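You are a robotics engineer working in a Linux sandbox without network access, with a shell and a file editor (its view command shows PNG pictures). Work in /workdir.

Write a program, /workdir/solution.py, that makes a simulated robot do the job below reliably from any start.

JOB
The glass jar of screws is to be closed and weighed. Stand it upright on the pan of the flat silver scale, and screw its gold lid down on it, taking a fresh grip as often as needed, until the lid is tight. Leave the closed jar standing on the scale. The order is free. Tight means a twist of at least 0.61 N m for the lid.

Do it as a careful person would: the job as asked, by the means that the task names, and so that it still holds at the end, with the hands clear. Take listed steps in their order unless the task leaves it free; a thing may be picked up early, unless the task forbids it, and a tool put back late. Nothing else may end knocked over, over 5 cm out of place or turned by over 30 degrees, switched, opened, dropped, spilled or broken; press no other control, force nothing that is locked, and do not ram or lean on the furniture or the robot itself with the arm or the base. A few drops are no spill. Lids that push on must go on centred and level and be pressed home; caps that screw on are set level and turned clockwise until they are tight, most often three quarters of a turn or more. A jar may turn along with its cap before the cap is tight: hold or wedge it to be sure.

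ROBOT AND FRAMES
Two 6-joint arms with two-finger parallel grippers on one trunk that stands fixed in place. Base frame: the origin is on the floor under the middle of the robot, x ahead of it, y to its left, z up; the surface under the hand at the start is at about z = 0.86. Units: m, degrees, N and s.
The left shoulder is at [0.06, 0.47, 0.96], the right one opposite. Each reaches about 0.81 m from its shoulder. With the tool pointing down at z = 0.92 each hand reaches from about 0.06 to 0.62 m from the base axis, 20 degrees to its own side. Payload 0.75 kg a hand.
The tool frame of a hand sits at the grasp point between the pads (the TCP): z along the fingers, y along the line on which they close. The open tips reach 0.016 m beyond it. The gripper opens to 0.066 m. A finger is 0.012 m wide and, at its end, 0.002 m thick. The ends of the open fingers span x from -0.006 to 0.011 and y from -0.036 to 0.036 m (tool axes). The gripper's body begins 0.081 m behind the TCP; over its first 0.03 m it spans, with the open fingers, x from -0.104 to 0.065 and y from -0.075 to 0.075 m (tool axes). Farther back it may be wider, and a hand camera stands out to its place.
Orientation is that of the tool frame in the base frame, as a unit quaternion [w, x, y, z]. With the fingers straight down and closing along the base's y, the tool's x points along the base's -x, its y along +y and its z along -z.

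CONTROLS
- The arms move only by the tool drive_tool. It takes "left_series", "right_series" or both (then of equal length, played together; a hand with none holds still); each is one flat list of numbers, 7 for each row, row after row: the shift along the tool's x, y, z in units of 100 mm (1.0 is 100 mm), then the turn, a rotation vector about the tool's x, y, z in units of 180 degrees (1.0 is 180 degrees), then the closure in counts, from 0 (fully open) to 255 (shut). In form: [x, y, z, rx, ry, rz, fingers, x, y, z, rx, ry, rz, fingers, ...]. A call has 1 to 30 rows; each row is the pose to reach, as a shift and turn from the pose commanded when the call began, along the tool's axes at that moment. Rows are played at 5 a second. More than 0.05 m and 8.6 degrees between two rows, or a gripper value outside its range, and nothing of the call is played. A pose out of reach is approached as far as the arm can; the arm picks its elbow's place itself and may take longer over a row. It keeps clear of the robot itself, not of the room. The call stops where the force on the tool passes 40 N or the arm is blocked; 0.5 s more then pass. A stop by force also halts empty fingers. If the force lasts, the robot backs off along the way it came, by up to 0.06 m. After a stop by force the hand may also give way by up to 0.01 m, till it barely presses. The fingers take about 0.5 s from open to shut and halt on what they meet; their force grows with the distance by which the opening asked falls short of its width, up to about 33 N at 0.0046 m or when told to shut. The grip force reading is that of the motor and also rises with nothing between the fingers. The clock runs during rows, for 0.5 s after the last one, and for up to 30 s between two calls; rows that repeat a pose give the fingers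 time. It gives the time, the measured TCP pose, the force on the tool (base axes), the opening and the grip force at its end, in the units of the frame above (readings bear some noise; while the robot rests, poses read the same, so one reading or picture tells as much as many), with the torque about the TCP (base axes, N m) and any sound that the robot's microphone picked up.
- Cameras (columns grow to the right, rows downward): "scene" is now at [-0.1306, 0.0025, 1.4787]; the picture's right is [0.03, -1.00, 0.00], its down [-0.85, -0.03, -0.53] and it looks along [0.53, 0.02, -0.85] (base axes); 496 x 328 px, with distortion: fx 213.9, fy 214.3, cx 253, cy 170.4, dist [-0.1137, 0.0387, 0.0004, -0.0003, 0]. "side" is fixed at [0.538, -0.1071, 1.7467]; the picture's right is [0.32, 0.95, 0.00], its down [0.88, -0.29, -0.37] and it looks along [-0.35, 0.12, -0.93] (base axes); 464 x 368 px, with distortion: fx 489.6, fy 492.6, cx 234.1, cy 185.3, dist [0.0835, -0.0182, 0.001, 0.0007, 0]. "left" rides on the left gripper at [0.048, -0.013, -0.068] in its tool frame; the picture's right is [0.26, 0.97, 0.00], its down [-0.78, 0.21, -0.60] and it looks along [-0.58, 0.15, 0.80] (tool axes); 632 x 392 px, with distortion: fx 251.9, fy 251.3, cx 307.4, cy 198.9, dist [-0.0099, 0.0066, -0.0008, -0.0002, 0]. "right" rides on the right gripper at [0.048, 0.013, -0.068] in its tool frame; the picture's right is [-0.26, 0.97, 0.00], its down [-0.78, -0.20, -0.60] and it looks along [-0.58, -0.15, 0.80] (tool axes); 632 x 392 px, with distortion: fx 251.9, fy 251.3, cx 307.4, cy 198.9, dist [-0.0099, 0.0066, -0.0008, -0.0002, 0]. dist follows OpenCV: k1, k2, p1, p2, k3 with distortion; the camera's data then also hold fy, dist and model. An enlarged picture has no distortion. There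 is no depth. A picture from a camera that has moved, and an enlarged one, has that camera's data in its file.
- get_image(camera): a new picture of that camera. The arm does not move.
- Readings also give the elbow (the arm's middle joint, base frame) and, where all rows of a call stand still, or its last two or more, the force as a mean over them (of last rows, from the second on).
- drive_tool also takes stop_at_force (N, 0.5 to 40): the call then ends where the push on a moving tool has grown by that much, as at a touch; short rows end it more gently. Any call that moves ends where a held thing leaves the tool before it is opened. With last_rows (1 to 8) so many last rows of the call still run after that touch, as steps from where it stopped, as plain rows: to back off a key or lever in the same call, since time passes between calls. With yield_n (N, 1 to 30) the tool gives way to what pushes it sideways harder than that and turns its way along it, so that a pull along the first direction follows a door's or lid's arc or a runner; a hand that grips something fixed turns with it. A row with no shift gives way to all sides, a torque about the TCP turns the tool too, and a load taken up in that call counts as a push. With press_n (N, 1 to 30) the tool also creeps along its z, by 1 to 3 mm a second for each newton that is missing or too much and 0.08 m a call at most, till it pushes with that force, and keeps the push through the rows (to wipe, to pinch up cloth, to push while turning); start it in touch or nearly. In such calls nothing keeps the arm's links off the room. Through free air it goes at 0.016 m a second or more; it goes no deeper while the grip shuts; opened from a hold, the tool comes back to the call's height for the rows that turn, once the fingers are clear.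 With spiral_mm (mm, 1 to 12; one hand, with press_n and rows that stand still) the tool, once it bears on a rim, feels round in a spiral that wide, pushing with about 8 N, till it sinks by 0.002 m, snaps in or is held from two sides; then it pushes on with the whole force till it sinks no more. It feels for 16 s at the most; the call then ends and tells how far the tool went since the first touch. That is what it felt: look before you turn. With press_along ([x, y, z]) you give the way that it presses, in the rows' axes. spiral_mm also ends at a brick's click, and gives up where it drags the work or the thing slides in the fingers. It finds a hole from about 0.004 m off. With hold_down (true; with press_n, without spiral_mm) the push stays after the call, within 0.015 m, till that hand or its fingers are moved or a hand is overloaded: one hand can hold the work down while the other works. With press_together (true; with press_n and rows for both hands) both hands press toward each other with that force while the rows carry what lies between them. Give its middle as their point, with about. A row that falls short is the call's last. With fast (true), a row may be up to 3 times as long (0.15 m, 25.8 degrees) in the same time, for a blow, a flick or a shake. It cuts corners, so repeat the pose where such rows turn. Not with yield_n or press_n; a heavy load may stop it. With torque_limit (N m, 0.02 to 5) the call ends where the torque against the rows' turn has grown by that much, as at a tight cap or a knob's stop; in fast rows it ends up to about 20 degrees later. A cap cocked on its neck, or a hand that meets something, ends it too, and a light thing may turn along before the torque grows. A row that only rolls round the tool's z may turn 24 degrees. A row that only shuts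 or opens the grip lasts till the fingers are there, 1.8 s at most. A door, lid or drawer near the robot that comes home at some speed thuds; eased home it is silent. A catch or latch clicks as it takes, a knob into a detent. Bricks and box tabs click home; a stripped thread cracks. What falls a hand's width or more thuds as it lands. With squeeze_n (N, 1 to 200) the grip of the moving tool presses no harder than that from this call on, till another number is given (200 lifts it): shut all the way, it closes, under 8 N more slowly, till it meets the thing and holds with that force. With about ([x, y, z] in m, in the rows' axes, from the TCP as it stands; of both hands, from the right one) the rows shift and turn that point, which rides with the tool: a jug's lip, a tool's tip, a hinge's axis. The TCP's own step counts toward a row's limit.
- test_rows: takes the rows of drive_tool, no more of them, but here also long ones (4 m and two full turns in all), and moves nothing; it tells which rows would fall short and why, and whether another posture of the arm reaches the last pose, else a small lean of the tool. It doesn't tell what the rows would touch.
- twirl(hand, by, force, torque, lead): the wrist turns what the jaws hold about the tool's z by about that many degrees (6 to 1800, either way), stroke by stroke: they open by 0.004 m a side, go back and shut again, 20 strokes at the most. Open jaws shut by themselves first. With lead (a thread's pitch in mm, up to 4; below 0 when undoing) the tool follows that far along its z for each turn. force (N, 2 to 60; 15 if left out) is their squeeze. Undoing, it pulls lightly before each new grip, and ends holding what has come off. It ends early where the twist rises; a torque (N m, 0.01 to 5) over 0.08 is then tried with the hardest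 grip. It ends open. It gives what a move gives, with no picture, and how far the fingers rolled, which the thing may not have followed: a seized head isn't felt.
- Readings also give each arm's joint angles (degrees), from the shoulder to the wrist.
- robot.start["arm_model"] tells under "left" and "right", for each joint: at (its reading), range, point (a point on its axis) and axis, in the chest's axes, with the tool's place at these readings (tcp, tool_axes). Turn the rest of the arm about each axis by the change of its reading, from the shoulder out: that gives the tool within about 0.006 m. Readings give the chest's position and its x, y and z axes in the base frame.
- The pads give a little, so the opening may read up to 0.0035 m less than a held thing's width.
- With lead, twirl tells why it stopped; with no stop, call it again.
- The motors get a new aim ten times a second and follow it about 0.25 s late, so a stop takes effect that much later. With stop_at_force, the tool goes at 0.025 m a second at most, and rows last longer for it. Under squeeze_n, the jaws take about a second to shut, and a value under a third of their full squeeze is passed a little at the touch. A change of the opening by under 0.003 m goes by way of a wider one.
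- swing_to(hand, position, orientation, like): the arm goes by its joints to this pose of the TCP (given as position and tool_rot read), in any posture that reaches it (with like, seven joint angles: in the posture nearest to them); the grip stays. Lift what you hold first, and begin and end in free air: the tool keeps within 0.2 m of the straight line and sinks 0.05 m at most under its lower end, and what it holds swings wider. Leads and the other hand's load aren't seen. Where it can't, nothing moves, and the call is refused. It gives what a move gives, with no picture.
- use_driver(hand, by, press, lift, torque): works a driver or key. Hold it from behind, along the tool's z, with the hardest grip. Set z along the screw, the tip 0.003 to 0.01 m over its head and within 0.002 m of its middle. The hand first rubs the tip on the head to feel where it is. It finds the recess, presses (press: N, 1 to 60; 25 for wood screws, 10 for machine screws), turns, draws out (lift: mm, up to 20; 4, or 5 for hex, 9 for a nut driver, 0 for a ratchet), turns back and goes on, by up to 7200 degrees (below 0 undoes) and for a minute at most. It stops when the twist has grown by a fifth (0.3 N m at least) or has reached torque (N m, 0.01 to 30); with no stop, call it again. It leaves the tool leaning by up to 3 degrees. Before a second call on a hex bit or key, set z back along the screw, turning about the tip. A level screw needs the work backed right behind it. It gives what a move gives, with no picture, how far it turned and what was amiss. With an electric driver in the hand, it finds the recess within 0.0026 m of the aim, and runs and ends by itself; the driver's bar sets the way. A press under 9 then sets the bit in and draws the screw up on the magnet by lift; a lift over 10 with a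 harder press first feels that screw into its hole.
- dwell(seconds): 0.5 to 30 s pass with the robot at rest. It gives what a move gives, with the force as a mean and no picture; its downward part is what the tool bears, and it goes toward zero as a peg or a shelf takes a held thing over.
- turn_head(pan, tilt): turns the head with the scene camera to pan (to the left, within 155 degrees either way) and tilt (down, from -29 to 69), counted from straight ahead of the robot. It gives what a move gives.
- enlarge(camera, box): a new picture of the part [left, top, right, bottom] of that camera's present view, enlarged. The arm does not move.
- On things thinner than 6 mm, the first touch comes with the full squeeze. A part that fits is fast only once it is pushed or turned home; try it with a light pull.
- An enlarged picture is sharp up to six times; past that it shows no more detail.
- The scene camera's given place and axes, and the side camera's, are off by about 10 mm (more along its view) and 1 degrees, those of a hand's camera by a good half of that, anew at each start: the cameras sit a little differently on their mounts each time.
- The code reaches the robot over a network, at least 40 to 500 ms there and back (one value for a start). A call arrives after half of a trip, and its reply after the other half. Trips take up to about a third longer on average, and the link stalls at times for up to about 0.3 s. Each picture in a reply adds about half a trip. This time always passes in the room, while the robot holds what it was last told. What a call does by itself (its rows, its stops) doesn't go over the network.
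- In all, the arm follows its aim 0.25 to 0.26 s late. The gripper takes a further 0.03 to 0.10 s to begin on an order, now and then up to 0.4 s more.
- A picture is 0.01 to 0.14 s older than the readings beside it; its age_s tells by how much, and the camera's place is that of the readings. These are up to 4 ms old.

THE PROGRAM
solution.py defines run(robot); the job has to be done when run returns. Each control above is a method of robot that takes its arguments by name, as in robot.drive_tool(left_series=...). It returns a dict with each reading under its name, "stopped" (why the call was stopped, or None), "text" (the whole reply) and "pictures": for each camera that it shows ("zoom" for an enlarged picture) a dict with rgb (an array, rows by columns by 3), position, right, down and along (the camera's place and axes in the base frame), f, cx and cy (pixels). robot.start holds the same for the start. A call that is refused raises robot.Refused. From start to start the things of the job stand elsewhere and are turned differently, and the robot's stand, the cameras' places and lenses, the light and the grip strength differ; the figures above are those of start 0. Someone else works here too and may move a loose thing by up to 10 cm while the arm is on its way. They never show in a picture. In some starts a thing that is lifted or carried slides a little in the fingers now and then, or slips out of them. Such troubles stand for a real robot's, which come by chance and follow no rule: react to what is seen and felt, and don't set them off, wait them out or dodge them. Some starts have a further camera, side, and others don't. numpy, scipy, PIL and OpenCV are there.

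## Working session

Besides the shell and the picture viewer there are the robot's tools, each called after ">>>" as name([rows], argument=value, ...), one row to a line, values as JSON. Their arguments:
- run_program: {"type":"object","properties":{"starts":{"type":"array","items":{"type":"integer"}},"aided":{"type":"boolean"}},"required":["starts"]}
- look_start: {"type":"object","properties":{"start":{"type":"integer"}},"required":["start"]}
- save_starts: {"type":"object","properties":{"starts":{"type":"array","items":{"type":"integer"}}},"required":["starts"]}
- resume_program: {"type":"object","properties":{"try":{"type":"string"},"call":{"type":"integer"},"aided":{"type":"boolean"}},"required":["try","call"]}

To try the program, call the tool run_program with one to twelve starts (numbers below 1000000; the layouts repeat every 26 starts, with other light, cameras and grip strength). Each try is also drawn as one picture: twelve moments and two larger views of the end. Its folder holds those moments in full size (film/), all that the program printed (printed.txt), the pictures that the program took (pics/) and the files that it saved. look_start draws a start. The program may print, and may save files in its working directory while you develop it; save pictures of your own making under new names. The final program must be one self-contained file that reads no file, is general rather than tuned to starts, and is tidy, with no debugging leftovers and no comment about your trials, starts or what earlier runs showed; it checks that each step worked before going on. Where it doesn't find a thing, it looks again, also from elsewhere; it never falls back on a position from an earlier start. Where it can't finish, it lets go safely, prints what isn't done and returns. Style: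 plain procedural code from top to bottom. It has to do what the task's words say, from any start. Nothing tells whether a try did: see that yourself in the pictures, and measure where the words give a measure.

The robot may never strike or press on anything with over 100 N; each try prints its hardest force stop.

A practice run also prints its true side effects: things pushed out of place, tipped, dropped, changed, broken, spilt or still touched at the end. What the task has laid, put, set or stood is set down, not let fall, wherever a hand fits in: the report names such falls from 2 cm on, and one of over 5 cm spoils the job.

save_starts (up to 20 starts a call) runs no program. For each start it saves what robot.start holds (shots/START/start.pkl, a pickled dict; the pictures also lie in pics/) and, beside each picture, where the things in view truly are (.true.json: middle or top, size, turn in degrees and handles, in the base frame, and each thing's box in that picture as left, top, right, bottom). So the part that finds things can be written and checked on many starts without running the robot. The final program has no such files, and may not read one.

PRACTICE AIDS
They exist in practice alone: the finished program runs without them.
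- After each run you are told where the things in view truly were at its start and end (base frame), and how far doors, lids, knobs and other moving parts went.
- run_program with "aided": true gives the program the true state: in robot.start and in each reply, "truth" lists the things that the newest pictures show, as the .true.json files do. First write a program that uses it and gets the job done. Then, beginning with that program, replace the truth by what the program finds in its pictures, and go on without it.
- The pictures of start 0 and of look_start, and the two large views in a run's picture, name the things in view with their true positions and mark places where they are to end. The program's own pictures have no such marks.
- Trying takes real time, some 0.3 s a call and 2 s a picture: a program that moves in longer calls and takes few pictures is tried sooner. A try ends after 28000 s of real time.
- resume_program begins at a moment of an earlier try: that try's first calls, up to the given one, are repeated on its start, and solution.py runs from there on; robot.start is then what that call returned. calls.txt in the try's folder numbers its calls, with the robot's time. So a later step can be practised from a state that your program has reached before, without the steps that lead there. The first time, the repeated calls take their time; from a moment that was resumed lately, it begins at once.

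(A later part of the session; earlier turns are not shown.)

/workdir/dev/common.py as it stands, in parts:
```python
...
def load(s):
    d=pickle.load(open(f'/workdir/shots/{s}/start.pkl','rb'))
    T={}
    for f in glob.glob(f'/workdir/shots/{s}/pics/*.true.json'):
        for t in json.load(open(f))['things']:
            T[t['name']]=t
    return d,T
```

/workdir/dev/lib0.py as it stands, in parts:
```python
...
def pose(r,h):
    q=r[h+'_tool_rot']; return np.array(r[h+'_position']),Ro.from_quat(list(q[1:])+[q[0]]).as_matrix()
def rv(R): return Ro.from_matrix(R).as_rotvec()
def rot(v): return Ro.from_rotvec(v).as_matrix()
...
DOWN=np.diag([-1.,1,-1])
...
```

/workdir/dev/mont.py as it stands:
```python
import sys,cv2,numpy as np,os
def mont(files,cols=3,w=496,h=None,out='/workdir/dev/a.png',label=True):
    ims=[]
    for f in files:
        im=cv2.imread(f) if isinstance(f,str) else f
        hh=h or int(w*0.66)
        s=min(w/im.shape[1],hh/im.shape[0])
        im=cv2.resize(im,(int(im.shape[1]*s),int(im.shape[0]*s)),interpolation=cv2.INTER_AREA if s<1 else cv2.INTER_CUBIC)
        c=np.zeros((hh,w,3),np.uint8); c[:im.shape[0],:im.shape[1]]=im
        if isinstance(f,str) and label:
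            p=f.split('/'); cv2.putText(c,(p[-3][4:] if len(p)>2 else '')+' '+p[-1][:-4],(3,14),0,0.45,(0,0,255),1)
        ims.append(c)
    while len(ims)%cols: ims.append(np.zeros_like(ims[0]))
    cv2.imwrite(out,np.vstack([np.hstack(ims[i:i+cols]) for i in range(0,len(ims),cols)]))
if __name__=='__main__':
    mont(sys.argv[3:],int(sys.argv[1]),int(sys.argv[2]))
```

>>> run_program(starts=[0,2], aided=true)

```text
start 0: the program ran to its end; ended at 132 s after 112 calls; force stops 0; side effects: none; picture: runs/004_start0/film.png
truly, at the start (base frame, m): screw jar middle [0.33, -0.19, 0.906], turned 150.0 degrees; kitchen scale pan top [0.418, 0.1, 0.878], turned -90.0 degrees; kitchen scale tare button middle [0.314, 0.045, 0.879], slid to -0.0 (shut 0.0, open 0.002); lid middle [0.3, -0.07, 0.867], turned -90.0 degrees; kitchen scale middle [0.4, 0.1, 0.869], turned -90.0 degrees; test card middle [0.31, 0.275, 0.86], turned 0.0 degrees; label roll middle [0.6, 0.0, 0.886], turned -90.0 degrees; short rail clamp middle [0.595, -0.403, 0.866], turned -81.0 degrees; relay socket middle [0.618, -0.355, 0.869], turned -89.0 degrees; long rail clamp middle [0.593, -0.43, 0.866], turned -90.0 degrees; relay socket middle [0.637, -0.361, 0.885], turned -50.0 degrees; relay socket middle [0.632, -0.423, 0.885], turned -70.0 degrees; relay socket middle [0.667, -0.363, 0.897], turned -106.0 degrees; relay socket middle [0.63, -0.419, 0.869], turned -67.0 degrees; relay socket middle [0.644, -0.439, 0.899], turned 117.0 degrees; relay socket middle [0.668, -0.354, 0.869], turned -89.0 degrees
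truly, at the end (base frame, m): screw jar middle [0.33, -0.19, 0.906], turned 150.0 degrees; kitchen scale pan top [0.418, 0.1, 0.878], turned -90.0 degrees; lid middle [0.3, -0.07, 0.867], turned -90.0 degrees; kitchen scale tare button middle [0.314, 0.045, 0.879], slid to -0.0 (shut 0.0, open 0.002); kitchen scale middle [0.4, 0.1, 0.869], turned -90.0 degrees; label roll middle [0.6, 0.0, 0.886], turned -90.0 degrees; long rail clamp middle [0.593, -0.43, 0.866], turned -90.0 degrees; short rail clamp middle [0.595, -0.403, 0.866], turned -81.0 degrees; relay socket middle [0.618, -0.355, 0.869], turned -89.0 degrees; relay socket middle [0.632, -0.423, 0.885], turned -70.0 degrees; grey terminal block with a red wire middle [0.594, -0.499, 0.864], turned -90.0 degrees; relay socket middle [0.644, -0.439, 0.899], turned 117.0 degrees; relay socket middle [0.637, -0.361, 0.885], turned -50.0 degrees; relay socket middle [0.63, -0.419, 0.869], turned -67.0 degrees; test card middle [0.31, 0.275, 0.86], turned 0.0 degrees; relay socket middle [0.667, -0.363, 0.897], turned -106.0 degrees
truly, parts that move: kitchen scale tare button slides from 0 (shut) to 2 (open) mm: -0 at the start, -0 to -0 on the way, -0 at the end; print key slides from 0 (shut) to 4 (open) mm: -0 at the start, -0 to -0 on the way, -0 at the end; printer power switch turns from -25 (shut) to 25 (open) degrees: -25 at the start, -25 to -25 on the way, -25 at the end
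 [-8.7, -9.0, -7.1] M [0.26, -0.26, 0.04] w 0.0659 q [45.8, 6.7, 0.0, 93.5, 0.1, 80.3, 175.1] None
92 right t 106.9 err mm [ 1.3 -3.8 -1.3] deg [0.01 0.87 4.9 ] F [-6.1, -5.3, -4.0] M [0.05, 0.04, 0.03] w 0.0659 q [45.2, 6.7, 0.0, 93.4, 0.6, 80.5, 175.2] None
94 right t 112.7 err mm [ 2.3  1.3 -4.4] deg [ 0.37  0.53 -0.42] F [5.6, 2.0, -4.7] M [0.04, -0.46, -0.04] w 0.0659 q [16.0, -19.6, 0.0, 103.3, 0.5, 96.7, -3.5] None
95 left t 116.4 err mm [-0.1418  1.8133 -1.4   ] deg [ 0.59 -0.19  0.07] F [0.2, 5.9, 2.4] M [0.44, 0.1, -0.05] w 0.0659 q [67.8, -8.8, 0.0, 128.2, 1.8, -8.8, -2.2] None
96 left t 117.7 err mm [-1.4418 -0.0867 -0.6   ] deg [ 0.01 -0.26 -0.15] F [-0.5, 5.8, 2.4] M [0.32, 0.05, -0.02] w 0.0659 q [67.9, -8.6, 0.0, 128.2, 0.2, -9.6, -0.4] None
97 left t 118.7 err mm [-1.4418 -0.1867 -0.8   ] deg [-0.13  0.02 -0.3 ] F [-3.0, 7.2, 1.9] M [0.27, 0.16, 0.06] w 0.0659 q [67.7, -8.5, 0.0, 128.1, -2.1, -9.6, 2.0] None
99 left t 120.6 err mm [ 0.2266  1.5906 -1.5   ] deg [0.53 0.16 0.02] F [-5.2, 10.5, 1.2] M [0.42, 0.19, 0.01] w 0.0659 q [67.6, 5.5, 0.0, 122.4, -0.3, -17.4, 0.2] None
100 left t 121.7 err mm [ 1.1266 -0.7094  1.1   ] deg [0.07 0.05 0.12] F [-6.0, 10.9, 1.4] M [0.17, 0.17, 0.06] w 0.0659 q [67.6, 5.7, 0.0, 121.9, -0.3, -17.5, 0.2] None
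101 left t 122.7 err mm [ 1.4266 -1.0094  1.9   ] deg [-0.13  0.1  -0.04] F [0.0, 2.0, 5.1] M [0.49, 0.13, -0.07] w 0.0659 q [67.6, 5.7, 0.0, 121.9, -0.2, -17.6, 0.2] None
103 left t 124.6 err mm [0.1359 1.1344 0.9   ] deg [-0.23  0.06  0.08] F [-4.8, 12.9, 0.9] M [-0.41, -0.22, -0.04] w 0.0659 q [67.7, 22.3, 0.0, 106.0, 0.1, -18.5, 0.0] None
104 left t 125.7 err mm [ 0.4359 -1.2656 -0.5   ] deg [-0.23  0.06  0.08] F [-3.9, 12.2, 2.8] M [-0.28, -0.14, -0.03] w 0.0659 q [67.8, 22.8, 0.0, 105.5, 0.4, -18.5, -0.2] None
105 left t 126.7 err mm [ 0.5359 -0.7656 -1.8   ] deg [ 0.31 -0.04  0.21] F [-1.9, 8.8, 0.8] M [-0.39, -0.21, -0.05] w 0.0659 q [67.8, 22.8, 0.0, 105.5, 0.9, -18.0, -0.9] None
107 left t 128.4 err mm [-2.4094  1.3562  1.9   ] deg [ 0.21 -0.21 -0.29] F [-6.3, 14.0, 1.5] M [-0.44, -0.1, 0.05] w 0.0659 q [67.9, 30.2, 0.0, 96.4, -0.1, -16.4, -0.2] None
108 left t 129.6 err mm [-0.5094 -0.3438 -2.3   ] deg [ 0.15 -0.12  0.14] F [-4.6, 13.1, 3.9] M [0.48, 0.23, -0.02] w 0.0659 q [67.9, 31.0, 0.0, 95.8, 0.9, -16.7, -1.0] None
109 left t 130.6 err mm [-0.6094 -1.2438 -1.5   ] deg [-0.15  0.23 -0.13] F [-6.8, 12.7, 0.9] M [-0.43, -0.11, 0.06] w 0.0659 q [67.8, 31.1, 0.0, 95.6, -0.8, -16.7, 1.0] None

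start 2: the program ran to its end; ended at 99 s after 112 calls; force stops 0; side effects: none; picture: runs/004_start2/film.png
truly, at the start (base frame, m): screw jar middle [0.372, -0.142, 0.906], turned 29.0 degrees; kitchen scale pan top [0.418, 0.15, 0.878], turned -90.0 degrees; kitchen scale tare button middle [0.314, 0.095, 0.879], slid to -0.0 (shut 0.0, open 0.002); lid middle [0.3, -0.02, 0.867], turned -90.0 degrees; kitchen scale middle [0.4, 0.15, 0.869], turned -90.0 degrees; test card middle [0.31, 0.325, 0.86], turned 0.0 degrees; label roll middle [0.6, 0.05, 0.886], turned -90.0 degrees; short rail clamp middle [0.595, -0.353, 0.866], turned -81.0 degrees; relay socket middle [0.618, -0.305, 0.869], turned -89.0 degrees; relay socket middle [0.637, -0.312, 0.885], turned -50.0 degrees; long rail clamp middle [0.593, -0.38, 0.866], turned -90.0 degrees; relay socket middle [0.632, -0.373, 0.885], turned -70.0 degrees; relay socket middle [0.667, -0.313, 0.897], turned -106.0 degrees; relay socket middle [0.63, -0.369, 0.869], turned -67.0 degrees
truly, at the end (base frame, m): screw jar middle [0.372, -0.142, 0.906], turned 29.0 degrees; kitchen scale pan top [0.418, 0.15, 0.878], turned -90.0 degrees; lid middle [0.3, -0.02, 0.867], turned -90.0 degrees; kitchen scale tare button middle [0.314, 0.095, 0.879], slid to -0.0 (shut 0.0, open 0.002); kitchen scale middle [0.4, 0.15, 0.869], turned -90.0 degrees; label roll middle [0.6, 0.05, 0.886], turned -90.0 degrees; relay socket middle [0.618, -0.305, 0.869], turned -89.0 degrees; long rail clamp middle [0.593, -0.38, 0.866], turned -90.0 degrees; short rail clamp middle [0.595, -0.353, 0.866], turned -81.0 degrees; relay socket middle [0.637, -0.312, 0.885], turned -50.0 degrees; grey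 terminal block with a red wire middle [0.594, -0.449, 0.864], turned -90.0 degrees; test card middle [0.31, 0.325, 0.86], turned 0.0 degrees; relay socket middle [0.632, -0.373, 0.885], turned -70.0 degrees; relay socket middle [0.644, -0.389, 0.899], turned 117.0 degrees; relay socket middle [0.63, -0.369, 0.869], turned -67.0 degrees; relay socket middle [0.668, -0.304, 0.869], turned -89.0 degrees
truly, parts that move: kitchen scale tare button slides from 0 (shut) to 2 (open) mm: -0 at the start, -0 to -0 on the way, -0 at the end; print key slides from 0 (shut) to 4 (open) mm: -0 at the start, -0 to -0 on the way, -0 at the end; printer power switch turns from -25 (shut) to 25 (open) degrees: -25 at the start, -25 to -25 on the way, -25 at the end
3 -0.2 -2.4] deg [0.02 0.26 5.93] F [1.3, 2.2, 2.6] M [0.07, -0.25, 0.07] w 0.066 q [46.4, 19.1, 0.0, 76.1, 0.2, 85.1, 175.3] None
92 right t 80.5 err mm [-0.1 -1.  -2.6] deg [-0.18  0.42  5.93] F [-3.2, -2.7, 0.2] M [0.12, -0.32, 0.02] w 0.066 q [46.3, 19.1, 0.0, 76.1, 0.2, 85.2, 175.3] None
94 right t 85.5 err mm [ 0.6  0.9 -5.3] deg [ 0.35  0.64 -0.66] F [11.2, 4.3, 6.5] M [0.02, -0.35, -0.02] w 0.066 q [16.0, -19.8, 0.0, 103.7, 0.5, 96.6, -3.4] None
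95 left t 88.4 err mm [ 0.5469 24.7735  5.9   ] deg [4.1 3.5 2.4] F [-0.8, -2.4, 8.2] M [0.31, 0.18, 0.14] w 0.066 q [61.5, -18.7, 0.0, 132.7, -15.2, 1.3, 16.7] None
96 left t 89.2 err mm [ 0.3469 24.5735  5.7   ] deg [4.1  3.42 2.13] F [-0.1, -2.0, 7.6] M [0.39, 0.2, 0.16] w 0.066 q [61.5, -18.6, 0.0, 132.7, -15.8, 1.1, 17.0] None
97 left t 90.7 err mm [-1.3531  0.5735 -2.4   ] deg [0.78 0.13 0.3 ] F [-2.6, 6.9, 2.6] M [0.37, 0.24, -0.03] w 0.066 q [63.4, -13.5, 0.0, 132.9, 4.6, -8.5, -4.5] None
99 left t 92.0 err mm [-4.8625  1.5188 -3.3   ] deg [ 0.22  0.28 -0.62] F [-6.0, 12.4, 0.2] M [0.38, 0.14, 0.01] w 0.066 q [63.3, 1.2, 0.0, 128.7, -1.0, -19.6, 0.9] None
100 left t 92.7 err mm [ 0.6375 -0.4812  1.7   ] deg [-0.47 -0.22 -0.08] F [-6.3, 12.4, -1.0] M [-0.29, -0.16, -0.02] w 0.066 q [62.8, 1.4, 0.0, 127.8, -0.8, -19.7, 0.6] None
101 left t 93.5 err mm [ 1.3375 -0.7812  0.4   ] deg [-0.09 -0.09 -0.02] F [-6.8, 10.4, 1.2] M [0.2, 0.16, 0.05] w 0.066 q [62.8, 1.6, 0.0, 127.6, -0.5, -19.3, 0.4] None
103 left t 94.7 err mm [2.1025 1.3913 0.1   ] deg [0.33 0.19 0.36] F [-6.9, 13.6, 1.6] M [0.06, 0.09, 0.05] w 0.066 q [62.8, 18.6, 0.0, 112.1, 0.7, -20.3, -0.6] None
104 left t 95.5 err mm [ 1.3025 -0.7087 -0.9   ] deg [0.29 0.35 0.05] F [-6.5, 13.9, 3.3] M [0.42, 0.26, 0.04] w 0.066 q [62.9, 18.9, 0.0, 111.8, -0.2, -20.4, 0.3] None
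105 left t 96.2 err mm [ 0.3025 -2.0087  0.3   ] deg [-0.03 -0.04  0.17] F [0.7, 3.8, 3.0] M [0.36, 0.19, -0.04] w 0.066 q [63.2, 18.9, 0.0, 111.8, 1.0, -20.7, -0.8] None
107 left t 97.3 err mm [-2.465  -0.2725  4.4   ] deg [-0.14 -0.13 -0.2 ] F [-7.9, 14.2, 1.3] M [-0.34, -0.15, 0.06] w 0.066 q [63.2, 26.3, 0.0, 103.1, -0.2, -19.6, 0.1] None
108 left t 98.0 err mm [-2.565  -1.2725 -1.2   ] deg [ 0.03 -0.09 -0.48] F [-7.3, 10.6, 5.5] M [0.36, 0.22, 0.05] w 0.066 q [63.2, 27.0, 0.0, 103.0, -0.8, -20.0, 0.5] None
109 left t 98.8 err mm [ 0.635   0.1275 -1.6   ] deg [-0.08  0.18  0.21] F [-5.2, 11.8, 3.0] M [0.37, 0.13, -0.04] w 0.066 q [63.0, 27.1, 0.0, 103.0, 0.5, -20.0, -0.2] None
```

```bash
cd /workdir; head -66 runs/004_start0/printed.txt | cut -c1-150; python3 dev/mont.py 4 400 $(ls runs/004_start0/pics/*.png | grep -v /000_)
```

```text
1 left t 2.9 err mm [ 1.  -1.3 -0.6] deg [-0.52  0.26  0.09] F [9.5, -5.2, 5.0] M [-0.13, -0.44, 0.06] w 0.0659 q [28.3, -19.8, 0.0, 102.8, 0.6, 97.1,
2 left t 4.0 err mm [ 0.8  1.  -0.3] deg [-0.55  0.15  0.09] F [9.2, -6.4, 4.4] M [-0.28, -0.39, 0.02] w 0.0659 q [27.8, -20.1, 0.0, 103.0, 0.7, 97.1,
3 right t 5.8 err mm [ 2.7  3.1 -1.7] deg [ 0.35  0.64 -0.3 ] F [13.3, 4.2, 9.0] M [0.01, 0.04, 0.0] w 0.0659 q [16.4, -19.2, 0.0, 102.5, 0.5, 97.3, -
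4 right t 6.8 err mm [-0.2 -1.2 -0.1] deg [0.09 0.13 0.17] F [12.3, 3.8, 8.3] M [-0.01, 0.36, 0.01] w 0.0659 q [15.9, -20.3, 0.0, 103.1, 0.1, 97.3, -4
7 right t 12.1 err mm [-1.7 -2.5  2.3] deg [-0.41 -0.89 -0.49] F [-12.5, -19.5, -9.9] M [0.38, -0.17, 0.0] w 0.0659 q [56.4, 24.8, 0.0, 60.6, -1.0, 94
8 right t 13.1 err mm [-1.   0.4  0. ] deg [-0.16 -0.32  0.32] F [-13.8, -19.5, -9.6] M [0.21, -0.23, -0.04] w 0.0659 q [56.2, 25.6, 0.0, 59.6, -0.4, 
9 right t 14.2 err mm [-0.2 -0.3 -0.3] deg [0.   0.16 0.4 ] F [-14.9, -20.0, -10.1] M [0.23, -0.26, -0.06] w 0.0659 q [56.0, 25.6, 0.0, 59.6, 0.1, 94.
11 right t 17.0 err mm [ 0.8  0.  -0.3] deg [0.11 0.04 0.28] F [-13.1, -20.1, -9.6] M [0.36, -0.14, 0.03] w 0.0659 q [55.9, 25.8, 0.0, 59.4, 0.1, 94.9
12 right t 18.0 err mm [ 0.5 -0.5 -0.3] deg [-0.19  0.17 -0.44] F [-13.7, -20.0, -9.5] M [0.36, -0.16, 0.07] w 0.0659 q [55.9, 25.8, 0.0, 59.3, 0.1, 9
13 right t 19.2 err mm [ 0.4 -0.3 -0.1] deg [-0.09  0.21 -0.23] F [-7.3, -9.7, -3.5] M [-0.2, 0.01, -0.04] w 0.0659 q [55.9, 25.8, 0.0, 59.2, 0.1, 95.
15 right t 22.1 err mm [ 0.9  1.6 -0.8] deg [ 0.11 -0.23  0.57] F [6.8, 9.2, 7.5] M [-0.38, 0.17, 0.01] w 0.0659 q [56.1, 25.9, 0.0, 59.3, -0.1, 94.6,
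16 right t 23.1 err mm [ 0.   0.9 -3.5] deg [-0.11  0.   -0.34] F [6.8, 10.5, 4.7] M [-0.04, -0.08, 0.02] w 0.0659 q [56.1, 25.9, 0.0, 59.8, 0.0, 94.4
17 right t 24.1 err mm [-0.9  0.  -3.4] deg [-0.46  0.23 -0.34] F [-0.8, -2.0, -3.5] M [0.29, -0.28, 0.02] w 0.0659 q [56.1, 25.9, 0.0, 59.9, 0.0, 94.
19 right t 27.0 err mm [-0.8 -0.6 -2.6] deg [-0.34  0.39  0.69] F [-6.2, -8.5, -9.7] M [0.27, -0.27, 0.03] w 0.0659 q [55.9, 25.8, 0.0, 59.7, 0.3, 94.
20 right t 28.0 err mm [-0.3  0.2 -1. ] deg [-0.08  0.41 -0.18] F [-6.3, -9.3, -10.2] M [0.24, -0.1, 0.05] w 0.0659 q [55.9, 25.8, 0.0, 59.5, 0.3, 94.
21 right t 29.0 err mm [ 1.8  0.6 -0.4] deg [ 0.12 -0.3  -0.28] F [9.3, 11.2, 3.5] M [-0.27, 0.28, 0.01] w 0.0659 q [55.9, 25.8, 0.0, 59.3, -0.1, 94.6
23 right t 32.9 err mm [-0.4 -0.1  0.5] deg [-0.21 -0.09 -0.33] F [-2.0, -2.6, -6.5] M [0.27, -0.34, -0.02] w 0.0659 q [56.1, 25.7, 0.0, 59.4, -0.2, 9
24 right t 34.0 err mm [-0.9  0.2  0.8] deg [-0.04  0.11  0.18] F [2.0, 3.3, -2.2] M [-0.03, -0.12, -0.05] w 0.0659 q [56.1, 25.7, 0.0, 59.3, 0.0, 95.
25 right t 35.0 err mm [0.1 1.1 0.5] deg [ 0.24 -0.27  0.18] F [12.3, 18.9, 8.6] M [-0.28, 0.29, -0.02] w 0.0659 q [56.1, 25.7, 0.0, 59.4, 0.0, 94.7, 
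27 right grip 60 0.0499 0.0 None [ 0.3306 -0.0694  1.0304]
29 right grip 120 0.0349 0.1 None [ 0.3316 -0.0702  1.0306]
31 right grip 180 0.0189 0.1 None [ 0.3308 -0.0698  1.0306]
33 right grip 0 0.0659 0.1 None [ 0.3308 -0.07    1.0307]
35 right t 43.9 err mm [ 2.   1.1 -4. ] deg [-0.73  0.11 -0.25] F [12.6, 20.6, 2.4] M [-0.21, 0.22, -0.09] w 0.0659 q [59.0, 23.9, 0.0, 76.6, -0.2, 80
36 right t 44.9 err mm [ 0.1 -0.8 -0.8] deg [ 0.06 -0.1   0.1 ] F [13.2, 20.3, 2.7] M [-0.38, 0.1, -0.02] w 0.0659 q [59.0, 22.7, 0.0, 77.9, -0.1, 79.
37 right t 45.9 err mm [-0.4 -0.7 -0.7] deg [ 0.06 -0.1   0.1 ] F [7.6, 12.5, -1.4] M [-0.08, -0.05, -0.04] w 0.0659 q [59.1, 22.6, 0.0, 77.9, -0.1, 7
39 right t 47.6 err mm [ 0.2  1.6 20.7] deg [ 1.85 -0.92  0.16] F [2.6, 3.5, 6.5] M [-0.33, 0.05, 0.03] w 0.0659 q [59.1, 22.6, 0.0, 81.6, 0.1, 73.8, 
40 right t 48.6 err mm [-0.4  0.5  1.1] deg [ 0.37 -0.18  0.1 ] F [2.8, 3.7, 6.2] M [-0.3, 0.27, 0.01] w 0.0659 q [59.1, 24.4, 0.0, 82.5, 0.1, 72.6, -
41 right t 49.6 err mm [-1.  -0.3 -3.8] deg [-0.11  0.2   0.1 ] F [-5.2, -8.6, 1.6] M [0.27, -0.17, -0.04] w 0.0659 q [59.1, 25.0, 0.0, 82.6, 0.1, 72.
[1, 0, 0] [ 0.0857 -0.0504  0.3002] [0.0418 0.1565 0.0002] [3.6, 5.1, 5.1]
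[1, 0, 0] [3.6926 0.0461 4.623 ] [-0.1458  0.7095  0.    ] [5.5, 9.4, 4.8]
[1, 0, 0] [ 1.4385 -0.0489  2.0269] [0.0418 0.1565 0.0007] [6.7, 10.6, 2.8]
[1, 0, 0] [2.3736 0.2083 2.7519] [-0.0741  0.3554  0.0989] [8.7, 14.3, 2.0]
[-1, 0, 0] [ 0.1704 -0.1004  0.1043] [0. 0. 0.] [1.1, 3.1, -0.8]
[-1, 0, 0] [-0.8366 -0.0799 -0.7236] [ 0.0573 -0.0992  0.0006] [-6.9, -12.8, -4.8]
[-1, 0, 0] [-2.288   0.1078 -3.1597] [ 0.0321 -0.5118 -0.0996] [-8.7, -14.8, -3.7]
[-1, 0, 0] [-1.983  -0.0997 -2.334 ] [-0.0418 -0.1565 -0.0006] [-9.3, -16.6, -3.1]
[-1, 0, 0] [-1.7747 -0.1131 -1.7256] [-0.0418 -0.1565 -0.0006] [-10.6, -17.2, -2.6]
[-1, 0, 0] [-2.3414 -0.2652 -0.3278] [0. 0. 0.] [-10.2, -17.1, -3.6]
[0, 1, 0] [-0.2646  0.1478  0.3976] [0. 0. 0.] [-9.9, -16.7, -2.5]
[0, 1, 0] [-0.3023  2.4819 -0.0928] [ 0.1565 -0.0418  0.0008] [-9.4, -16.4, -3.0]
[0, 1, 0] [-0.4919  2.3577  0.1984] [0. 0. 0.] [-8.3, -14.8, -1.2]
[0, 1, 0] [0.0303 2.0589 0.0035] [0. 0. 0.] [-4.0, -9.0, 0.1]
[0, -1, 0] [-0.0867  0.0498 -0.0008] [0. 0. 0.] [-5.8, -7.7, 0.9]
[0, -1, 0] [-0.0433 -2.2821 -0.004 ] [-0.0006  0.0002  0.0992] [-6.1, -10.0, 0.8]
[0, -1, 0] [-0.206  -1.9587 -0.1052] [0. 0. 0.] [-7.6, -10.7, -1.7]
[0, -1, 0] [-0.1025 -0.9793 -0.1026] [0. 0. 0.] [-4.9, -6.0, 0.0]
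[0, -1, 0] [-0.1107 -2.5919 -0.0052] [-0.0992 -0.0573 -0.0006] [-6.8, -10.2, 0.0]
[0, -1, 0] [ 0.0448 -1.5252 -0.2046] [0. 0. 0.] [-6.4, -10.3, -0.4]
[0, 0, -1] [ 0.5562 -0.4366  0.0039] [0.0419 0.1565 0.0005] [-10.3, -16.1, -3.1]
[0, 0, -1] [ 0.5562 -0.4366  0.0058] [-0.1146  0.1985 -0.0005] [-7.2, -12.8, -3.6]
[0, 0, -1] [ 0.1072 -0.0441 -1.2987] [0.0419 0.1565 0.0007] [-9.0, -15.1, -4.8]
[0, 0, -1] [ 0.4941 -0.1611 -0.5915] [0.0419 0.1565 0.0007] [-8.0, -15.2, -4.5]
[0, 0, -1] [-0.3144  0.2046 -1.5064] [-0.0573  0.0992 -0.0005] [-8.6, -13.3, -5.1]
[0, 0, -1] [-0.0792 -0.1695 -0.9028] [0.0992 0.0573 0.0013] [-8.8, -11.8, -6.3]
[0, 0, 1] [-0.2683 -0.0727 -0.2067] [0. 0. 0.] [-4.2, -5.7, -1.9]
[0, 0, 1] [-0.8926  0.0536 -0.0213] [-0.0839 -0.313  -0.0014] [1.2, 1.8, 2.3]
[0, 0, 1] [-0.4482  0.0264  0.0918] [-0.0419 -0.1565 -0.0007] [1.6, 2.5, 2.6]
[0, 0, 1] [-0.7727 -0.1339  0.1872] [ 0.1146 -0.1985  0.0005] [1.2, 3.6, 3.9]
[0, 0, 1] [-0.6429 -0.0984  0.7918] [-0.0839 -0.3131 -0.0009] [3.4, 5.8, 5.8]
[0, 0, 1] [-0.109  -0.1784  1.2986] [ 0.1565 -0.0419  0.0005] [3.8, 4.5, 6.7]
75 right t 85.0 err mm [  0.6  -1.1 -23.6] deg [-2.04  1.47  0.16] F [-0.2, -1.2, -8.5] M [0.33, -0.08, 0.06] w 0.0659 q [58.9, 23.6, 0.0, 67.4, 0.1, 
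76 right t 86.8 err mm [-0.2  3.1  8.4] deg [ 0.57 -0.24 -0.4 ] F [11.8, 13.8, 4.1] M [-0.36, 0.19, -0.06] w 0.0659 q [46.2, 6.3, 0.0, 92.0, 0.2, 81.1
77 right t 87.8 err mm [-0.4  0.3  2.6] deg [ 0.41 -0.24  0.32] F [11.1, 12.4, 4.9] M [-0.25, 0.32, -0.05] w 0.0659 q [46.1, 6.2, 0.0, 93.3, 0.1, 80.1
79 right t 90.6 err mm [-0.1 -1.1  0.7] deg [ 0.34 -0.23  0.39] F [7.4, 6.9, 0.7] M [0.12, -0.1, 0.04] w 0.0659 q [45.9, 6.2, 0.0, 93.7, 0.1, 79.8, 0.
80 right t 91.7 err mm [-0.3 -1.4  0.8] deg [ 0.3  -0.12 -0.23] F [-3.0, -2.9, -4.4] M [0.28, -0.22, -0.01] w 0.0659 q [45.9, 6.2, 0.0, 93.7, 0.1, 79.
```

View /workdir/dev/a.png

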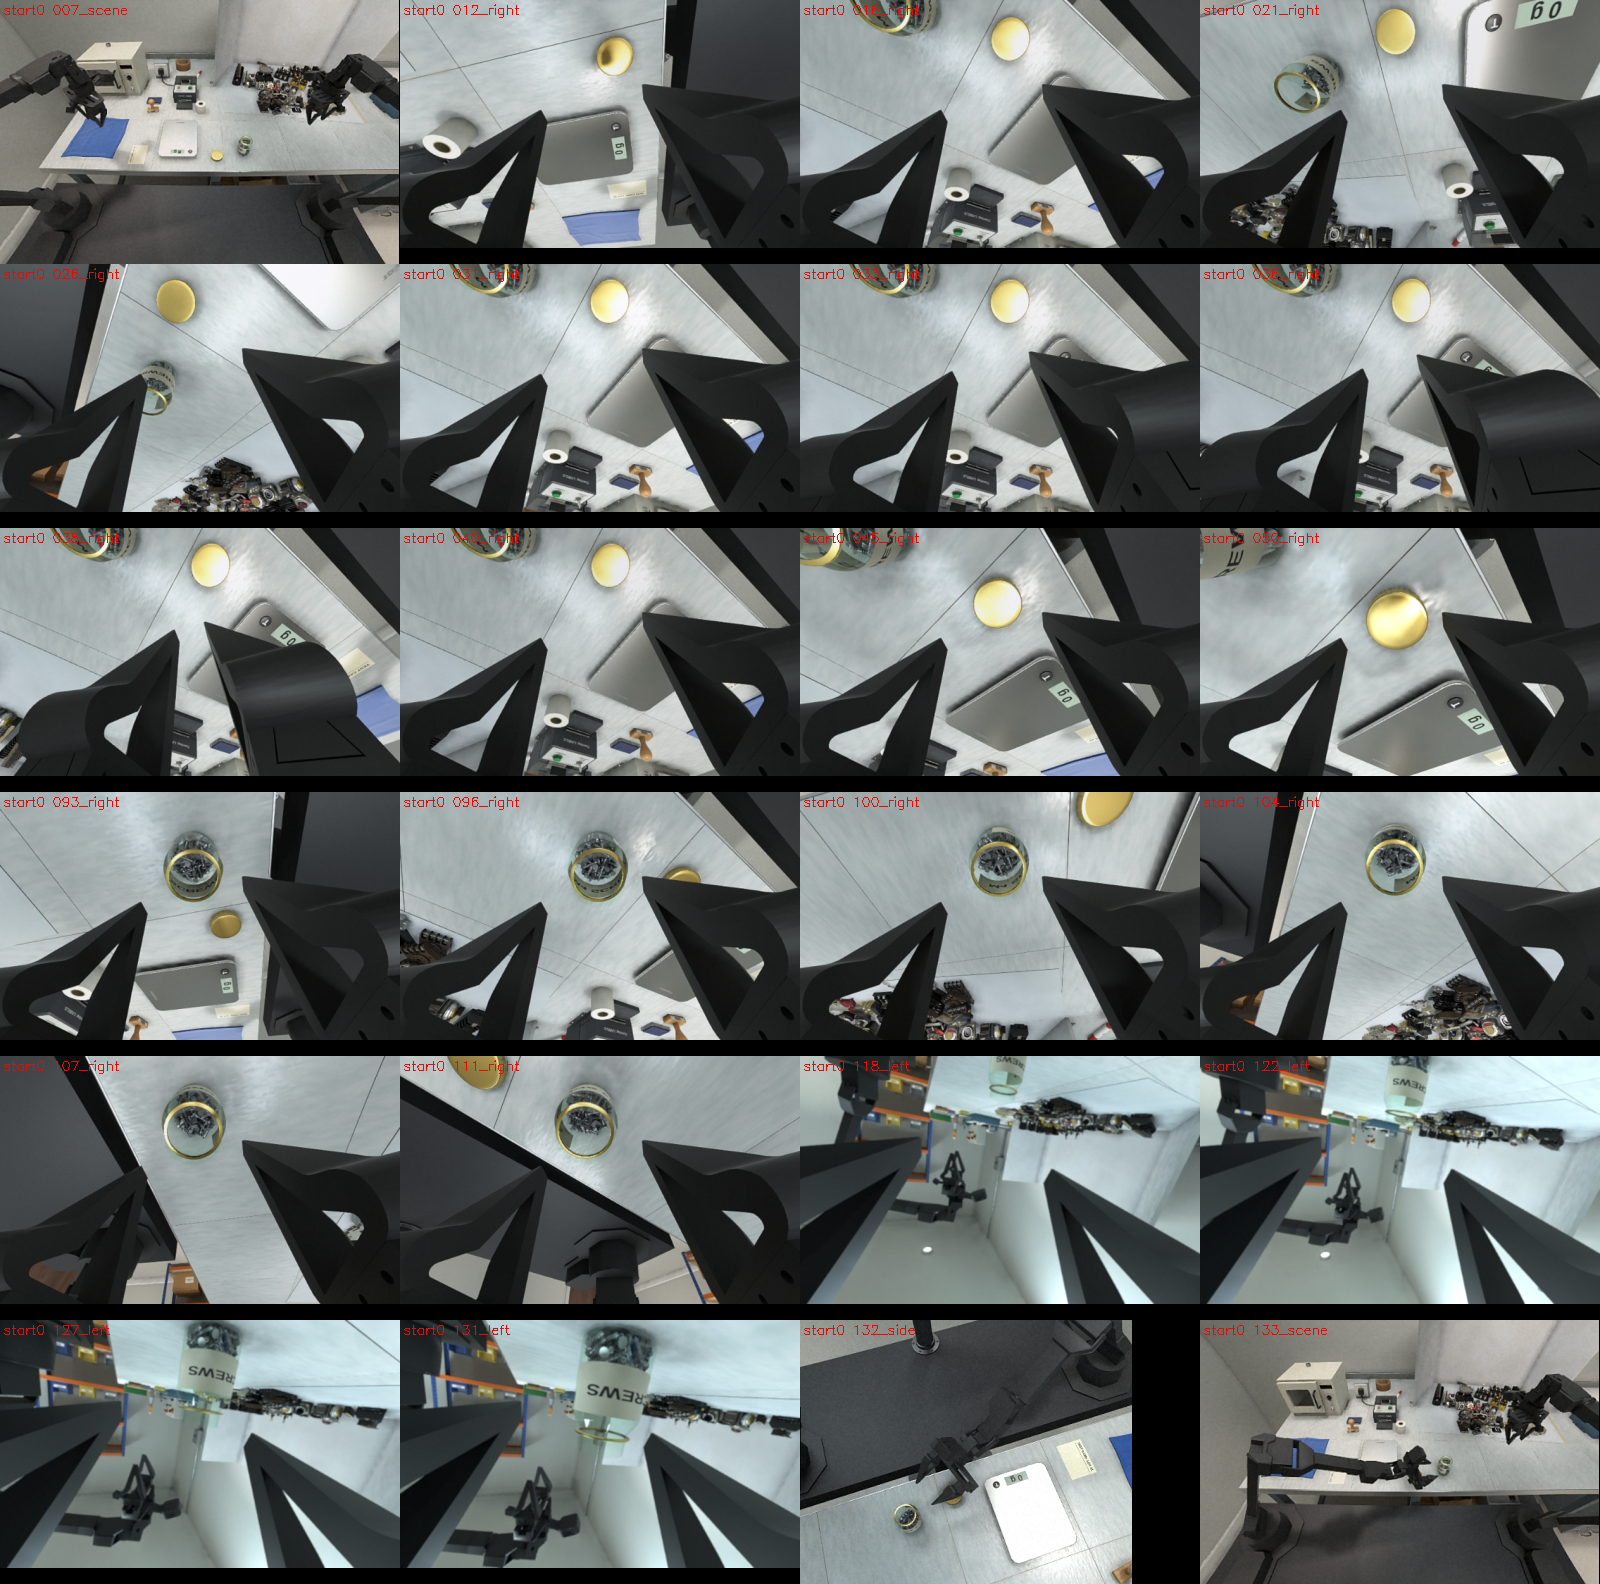

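```bash
cd /workdir; cat > dev/kin.py <<'E'
from lib0 import *
J6=[0,1,3,4,5,6]
def fk(m,q,chest=np.array([0,0,0.96])):
    R=np.eye(3); t=chest.copy(); ax=[];pt=[]
    for j,a in zip(J6,q):
        w=np.array(m['axis'][j]); w/=np.linalg.norm(w); c=np.array(m['point'][j])
        ax.append(R@w); pt.append(R@c+t)
        Q=rot(w*(a-np.radians(m['at'][j]))); t=t+R@(c-Q@c); R=R@Q
    p=R@np.array(m['tcp'])+t
    U,_,V=np.linalg.svd(np.array(m['tool_axes']).T)
    J=np.array([np.r_[np.cross(a,p-c),a] for a,c in zip(ax,pt)]).T
    return p,R@U@V,J
def ik(m,p,R,q):
    q=q.copy()
    for i in range(30):
        p1,R1,J=fk(m,q); e=np.r_[p-p1,rv(R@R1.T)]
        if np.abs(e).max()<1e-6: break
        q+=np.clip(J.T@np.linalg.solve(J@J.T+1e-6*np.eye(6),e),-.3,.3)
    return q
def qs(r,h): return np.radians(np.array(r[h+'_joint angles'])[J6])
E
cd dev; cat > an1.py <<'E'
from kin import *
import sys
from PIL import Image
try:
    import matplotlib; matplotlib.use('Agg'); import matplotlib.pyplot as plt
except Exception as e: print(e)
np.set_printoptions(precision=2)
L=pickle.load(open(sys.argv[1]+'/log.pkl','rb')); h='right'
m=L[0][2]['arm_model'][h]
pc,Rc=pose(L[0][2],h); Rc=DOWN.copy()
for i,(n,k,r) in enumerate(L[:90]):
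    if n=='drive_tool' and h+'_series' in k:
        row=np.array(k[h+'_series'][-7:]); pc=pc+Rc@row[:3]/10; Rc=Rc@rot(row[3:6]*np.pi)
        q=qs(r,h); p,R=pose(r,h); p1,R1,J=fk(m,q)
        q=ik(m,p,R,q)
        qc=ik(m,pc,Rc,q)
        if i<45 or i%2==0: print(i,'fk',((p1-p)*1000).round(1),'q',np.degrees(q[:3]),'lag',np.degrees(qc-q),'tau',J.T@np.r_[r[h+'_force'],r[h+'_ft_torque']])
E
python3 an1.py ../runs/004_start0
```

```text
No module named 'matplotlib'
3 fk [-0.   0.1 -0.2] q [ 16.35 -19.22 102.49] lag [-0.21 -1.35  0.99 -0.29 -0.58 -0.32] tau [ 0.05 -0.32 -4.93  0.09 -2.73  0.  ]
4 fk [-0.3 -0.2 -0.1] q [ 15.91 -20.2  103.  ] lag [ 0.14 -1.33  0.94 -0.41 -0.66  0.18] tau [ 0.08  0.08 -4.21  0.15 -2.22 -0.01]
7 fk [-0.1 -0.2 -0.7] q [56.4  24.87 60.36] lag [ 0.04 -0.02  0.24 -0.02 -0.59 -0.34] tau [-0.26  2.68  6.62  0.02  4.22  0.01]
8 fk [ 0.5 -0.4  0.1] q [56.27 25.61 59.61] lag [-0.23  0.08  0.06  0.34 -0.47 -0.27] tau [0.23 2.65 6.74 0.06 4.47 0.04]
9 fk [-0.4  0.3  0.4] q [55.94 25.69 59.53] lag [-0.18  0.1  -0.03  0.21 -0.49  0.18] tau [0.51 2.79 7.04 0.14 4.64 0.06]
11 fk [-0.4 -0.  -0.2] q [55.86 25.76 59.43] lag [-0.06  0.05 -0.    0.11 -0.4   0.57] tau [-0.17  2.59  6.68  0.    4.41 -0.03]
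12 fk [-0.3  0.2  0.3] q [55.88 25.89 59.21] lag [ 0.04 -0.13  0.23  0.08 -0.71  0.23] tau [ 0.14  2.5   6.67  0.1   4.45 -0.07]
13 fk [-0.   0.2  0.6] q [55.87 25.87 59.21] lag [ 0.15 -0.29  0.47 -0.05 -0.98  0.1 ] tau [0.26 1.01 3.32 0.01 2.59 0.04]
15 fk [-0.4  0.2 -0. ] q [56.04 25.93 59.24] lag [ 0.08 -0.53  0.71  0.07 -0.75  0.62] tau [-0.23 -2.43 -3.83 -0.17 -1.88 -0.01]
16 fk [-0.3  0.4  0. ] q [56.06 25.89 59.83] lag [-0.   -0.74  0.37  0.14 -0.3   0.19] tau [ 0.12 -1.45 -3.63 -0.04 -2.51 -0.02]
17 fk [-0.3 -0.1 -0.6] q [56.08 25.93 59.73] lag [-0.12 -0.99  0.12  0.2  -0.32 -0.26] tau [-0.2   1.15  1.02 -0.16  0.02 -0.02]
19 fk [0.2 0.2 0.5] q [55.96 25.8  59.8 ] lag [-0.11 -1.14 -0.14  0.08 -0.4   0.43] tau [ 0.22  3.59  4.37 -0.01  1.71 -0.03]
20 fk [ 0.  -0.1 -0. ] q [55.89 25.89 59.34] lag [-0.03 -1.37  0.06 -0.22 -0.65  0.31] tau [ 0.06  3.89  4.76  0.05  1.98 -0.05]
21 fk [0.  0.1 0.4] q [55.91 25.79 59.39] lag [ 0.03 -1.51  0.2  -0.04 -0.39  0.11] tau [-0.67 -0.3  -3.19 -0.2  -2.52 -0.01]
23 fk [-0.2 -0.2 -0.2] q [56.09 25.75 59.28] lag [-0.08 -1.55  0.37  0.15 -0.64 -0.32] tau [ 0.08  2.49  2.09 -0.09  0.24  0.02]
24 fk [-0.1  0.1  0. ] q [56.05 25.72 59.27] lag [-0.15 -1.57  0.54  0.09 -0.89 -0.23] tau [ 0.04  1.29 -0.05 -0.08 -0.81  0.05]
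25 fk [-0.5  0.1 -0.2] q [56.08 25.65 59.44] lag [-0.26 -1.51  0.55  0.19 -0.61 -0.14] tau [ 0.14 -2.18 -6.11  0.15 -4.12  0.02]
27 fk [-0.1  0.1 -0.6] q [55.89 25.59 59.56] lag [-0.07 -1.45  0.43 -0.07 -0.52 -0.12] tau [ 0.21 -1.57 -5.18 -0.01 -3.62  0.01]
29 fk [-0.  0.  0.] q [55.89 25.65 59.42] lag [-0.06 -1.51  0.56  0.28 -0.69  0.02] tau [ 0.3   0.32 -1.99  0.16 -2.01 -0.04]
31 fk [0.2 0.  0. ] q [55.89 25.6  59.51] lag [-0.06 -1.45  0.47  0.03 -0.62 -0.11] tau [ 0.19 -0.75 -4.08 -0.05 -3.12 -0.01]
33 fk [ 0.  -0.  -0.6] q [55.87 25.56 59.56] lag [-0.05 -1.41  0.43  0.03 -0.62 -0.1 ] tau [-0.1   1.31  0.22 -0.02 -0.79  0.01]
35 fk [-0.4 -0.4 -0.3] q [59.01 23.88 76.57] lag [ 0.01 -2.28  1.04  0.22 -1.04 -0.34] tau [-0.16 -0.93 -6.55  0.05 -4.52  0.09]
36 fk [ 0.  -0.3 -0.4] q [59.   22.69 77.84] lag [ 0.04 -2.11  0.62  0.28 -0.69 -0.22] tau [-0.41 -0.91 -6.59 -0.28 -4.46  0.02]
37 fk [-0.2  0.1  0.3] q [59.06 22.65 77.88] lag [ 0.02 -1.91  0.17  0.33 -0.33 -0.15] tau [-0.08  0.69 -3.27 -0.1  -2.88  0.04]
39 fk [-0.1  0.2  0.1] q [59.04 22.57 81.68] lag [ 0.04  0.32  0.67  0.16 -1.01  0.04] tau [-0.17 -2.82 -2.81 -0.21 -0.6  -0.03]
40 fk [-0.   0.4  0.5] q [59.1  24.46 82.5 ] lag [-0.02  0.67  0.33  0.13 -0.6   0.09] tau [-0.23 -2.68 -2.72 -0.02 -0.54 -0.01]
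41 fk [-0.1  0.1  0. ] q [59.08 24.97 82.66] lag [-0.05  0.46 -0.09  0.01 -0.17  0.19] tau [-0.02 -0.62  2.14  0.01  1.69  0.04]
43 fk [-0.1  0.2  0.3] q [59.09 25.07 82.55] lag [-0.07 -0.02  0.63  0.06 -0.57  0.16] tau [-0.23 -2.6  -3.22 -0.09 -1.19  0.01]
44 fk [-0.2 -0.  -0.4] q [59.03 25.12 83.4 ] lag [-0.02 -0.45  0.39 -0.08 -0.62  0.25] tau [-0.   -2.31 -4.12  0.04 -1.71  0.05]
46 fk [-0.   0.1  0.3] q [59.03 25.03 84.5 ] lag [-0.03 -1.1   0.49 -0.1  -0.57  0.15] tau [-0.06 -1.45 -5.22  0.02 -2.98 -0.  ]
48 fk [-0.3  0.   0.1] q [59.04 25.05 84.34] lag [-0.02 -0.38 -0.56 -0.04 -0.15  0.14] tau [-0.3   2.66  5.38 -0.13  2.57  0.01]
50 fk [ 0.4 -0.5  0.1] q [59.03 25.09 83.18] lag [-0.01  0.33 -0.62 -0.07 -0.14  0.25] tau [-0.24  1.93  6.06 -0.11  3.39 -0.02]
52 fk [0.4 0.  0.2] q [58.98 25.65 81.87] lag [ 0.05  0.53 -0.54 -0.11 -0.26  0.33] tau [-0.    2.19  6.4  -0.02  3.58 -0.02]
54 fk [ 0.5 -0.2  0.2] q [59.37 25.73 81.78] lag [ 0.15  0.44 -0.45  0.05 -0.21  0.38] tau [-0.09  1.84  5.9  -0.1   3.34 -0.04]
56 fk [0.1 0.1 0.1] q [59.9  25.83 81.67] lag [ 0.1   0.34 -0.33  0.05 -0.23  0.33] tau [-0.44  0.38  2.79 -0.2   1.93 -0.05]
58 fk [ 0.2 -0.2  0.1] q [59.63 25.85 81.63] lag [-0.12  0.32 -0.29  0.05 -0.25  0.02] tau [0.09 0.12 3.13 0.03 2.3  0.01]
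60 fk [ 0.6 -0.2  0.4] q [59.28 25.91 81.5 ] lag [-0.25  0.27 -0.18  0.05 -0.32 -0.11] tau [0.5  0.31 2.19 0.21 1.5  0.04]
62 fk [ 0.4 -0.4 -0.7] q [58.73 25.88 81.5 ] lag [-0.19  0.31 -0.19 -0.06 -0.28 -0.03] tau [0.02 0.64 3.53 0.04 2.32 0.04]
64 fk [-0.  -0.3 -0.1] q [58.6  25.91 81.45] lag [-0.05  0.05 -0.57 -0.12 -0.    0.13] tau [-0.25  1.94  4.85 -0.14  2.51  0.01]
66 fk [-0.1 -0.  -0. ] q [58.61 25.9  81.09] lag [-0.07 -0.16 -0.64 -0.03 -0.03  0.09] tau [-0.55  2.43  5.77 -0.22  2.98  0.05]
68 fk [-0.1 -0.1  0.1] q [58.63 25.95 80.53] lag [-0.09 -0.42 -0.53  0.02 -0.03  0.05] tau [0.63 3.1  5.51 0.28 2.45 0.02]
70 fk [-0.1 -0.1  0.4] q [58.59 25.96 80.48] lag [-0.05 -0.21 -0.03 -0.07 -0.43  0.12] tau [-0.06 -0.76 -0.86  0.   -0.02  0.02]
72 fk [ 0.1 -0.2  0.2] q [58.61 25.97 80.52] lag [-0.07 -0.    0.36 -0.01 -0.68  0.08] tau [ 0.37 -1.56 -1.74  0.13 -0.3   0.03]
74 fk [ 0.2  0.4 -0.1] q [58.61 25.99 80.9 ] lag [-0.06  0.2   0.4   0.06 -0.57  0.06] tau [-0.4  -2.99 -3.16 -0.21 -0.73 -0.03]
76 fk [ 0.4 -0.4  0.2] q [46.28  6.34 91.98] lag [-0.26 -1.79  0.81  0.18 -0.88 -0.38] tau [ 0.33 -0.33 -5.24  0.11 -3.24  0.06]
80 fk [ 0.   0.2 -0.4] q [45.87  6.13 93.72] lag [ 0.03 -0.47 -0.13 -0.12 -0.1   0.45] tau [0.04 1.18 2.   0.06 0.48 0.01]
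82 fk [0.1 0.2 0.5] q [45.97  6.13 93.66] lag [ 0.09 -0.03 -0.49 -0.11 -0.01  0.39] tau [-0.29  1.51  3.53 -0.11  1.53 -0.01]
86 fk [-0.3  0.4 -0.1] q [46.09  6.71 92.86] lag [ 0.    0.24  0.66 -0.06 -0.76  0.48] tau [-0.04 -1.11 -0.75 -0.11  0.19 -0.04]
88 fk [ 0.4 -0.3  0.2] q [46.21  6.75 93.66] lag [-0.17  0.02  0.35  0.06 -0.34  0.45] tau [ 0.57 -1.93 -3.45  0.32 -1.07 -0.02]
```

```bash
cd /workdir; python3 -c "
import cv2,numpy as np
a=cv2.imread('runs/004_start0/pics/131_left.png')[0:230,230:460]
b=cv2.imread('runs/004_start2/pics/131_left.png')[0:230,230:460]
c=cv2.imread('runs/004_start0/pics/100_right.png')[35:185,240:390]
d=cv2.imread('runs/004_start0/pics/050_right.png')[80:210,250:380]
cv2.imwrite('dev/a.png',np.vstack([np.hstack([cv2.resize(x,(600,600),interpolation=cv2.INTER_CUBIC) for x in r]) for r in [(a,b),(c,d)]]))
"
```

```text
[ WARN:0@0.018] global loadsave.cpp:275 findDecoder imread_('runs/004_start2/pics/131_left.png'): can't open/read file: check file path/integrity
Traceback (most recent call last):
  File "<string>", line 4, in <module>
    b=cv2.imread('runs/004_start2/pics/131_left.png')[0:230,230:460]
      ~~~~~~~~~~~~~~~~~~~~~~~~~~~~~~~~~~~~~~~~~~~~~~~^^^^^^^^^^^^^^^
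TypeError: 'NoneType' object is not subscriptable
```

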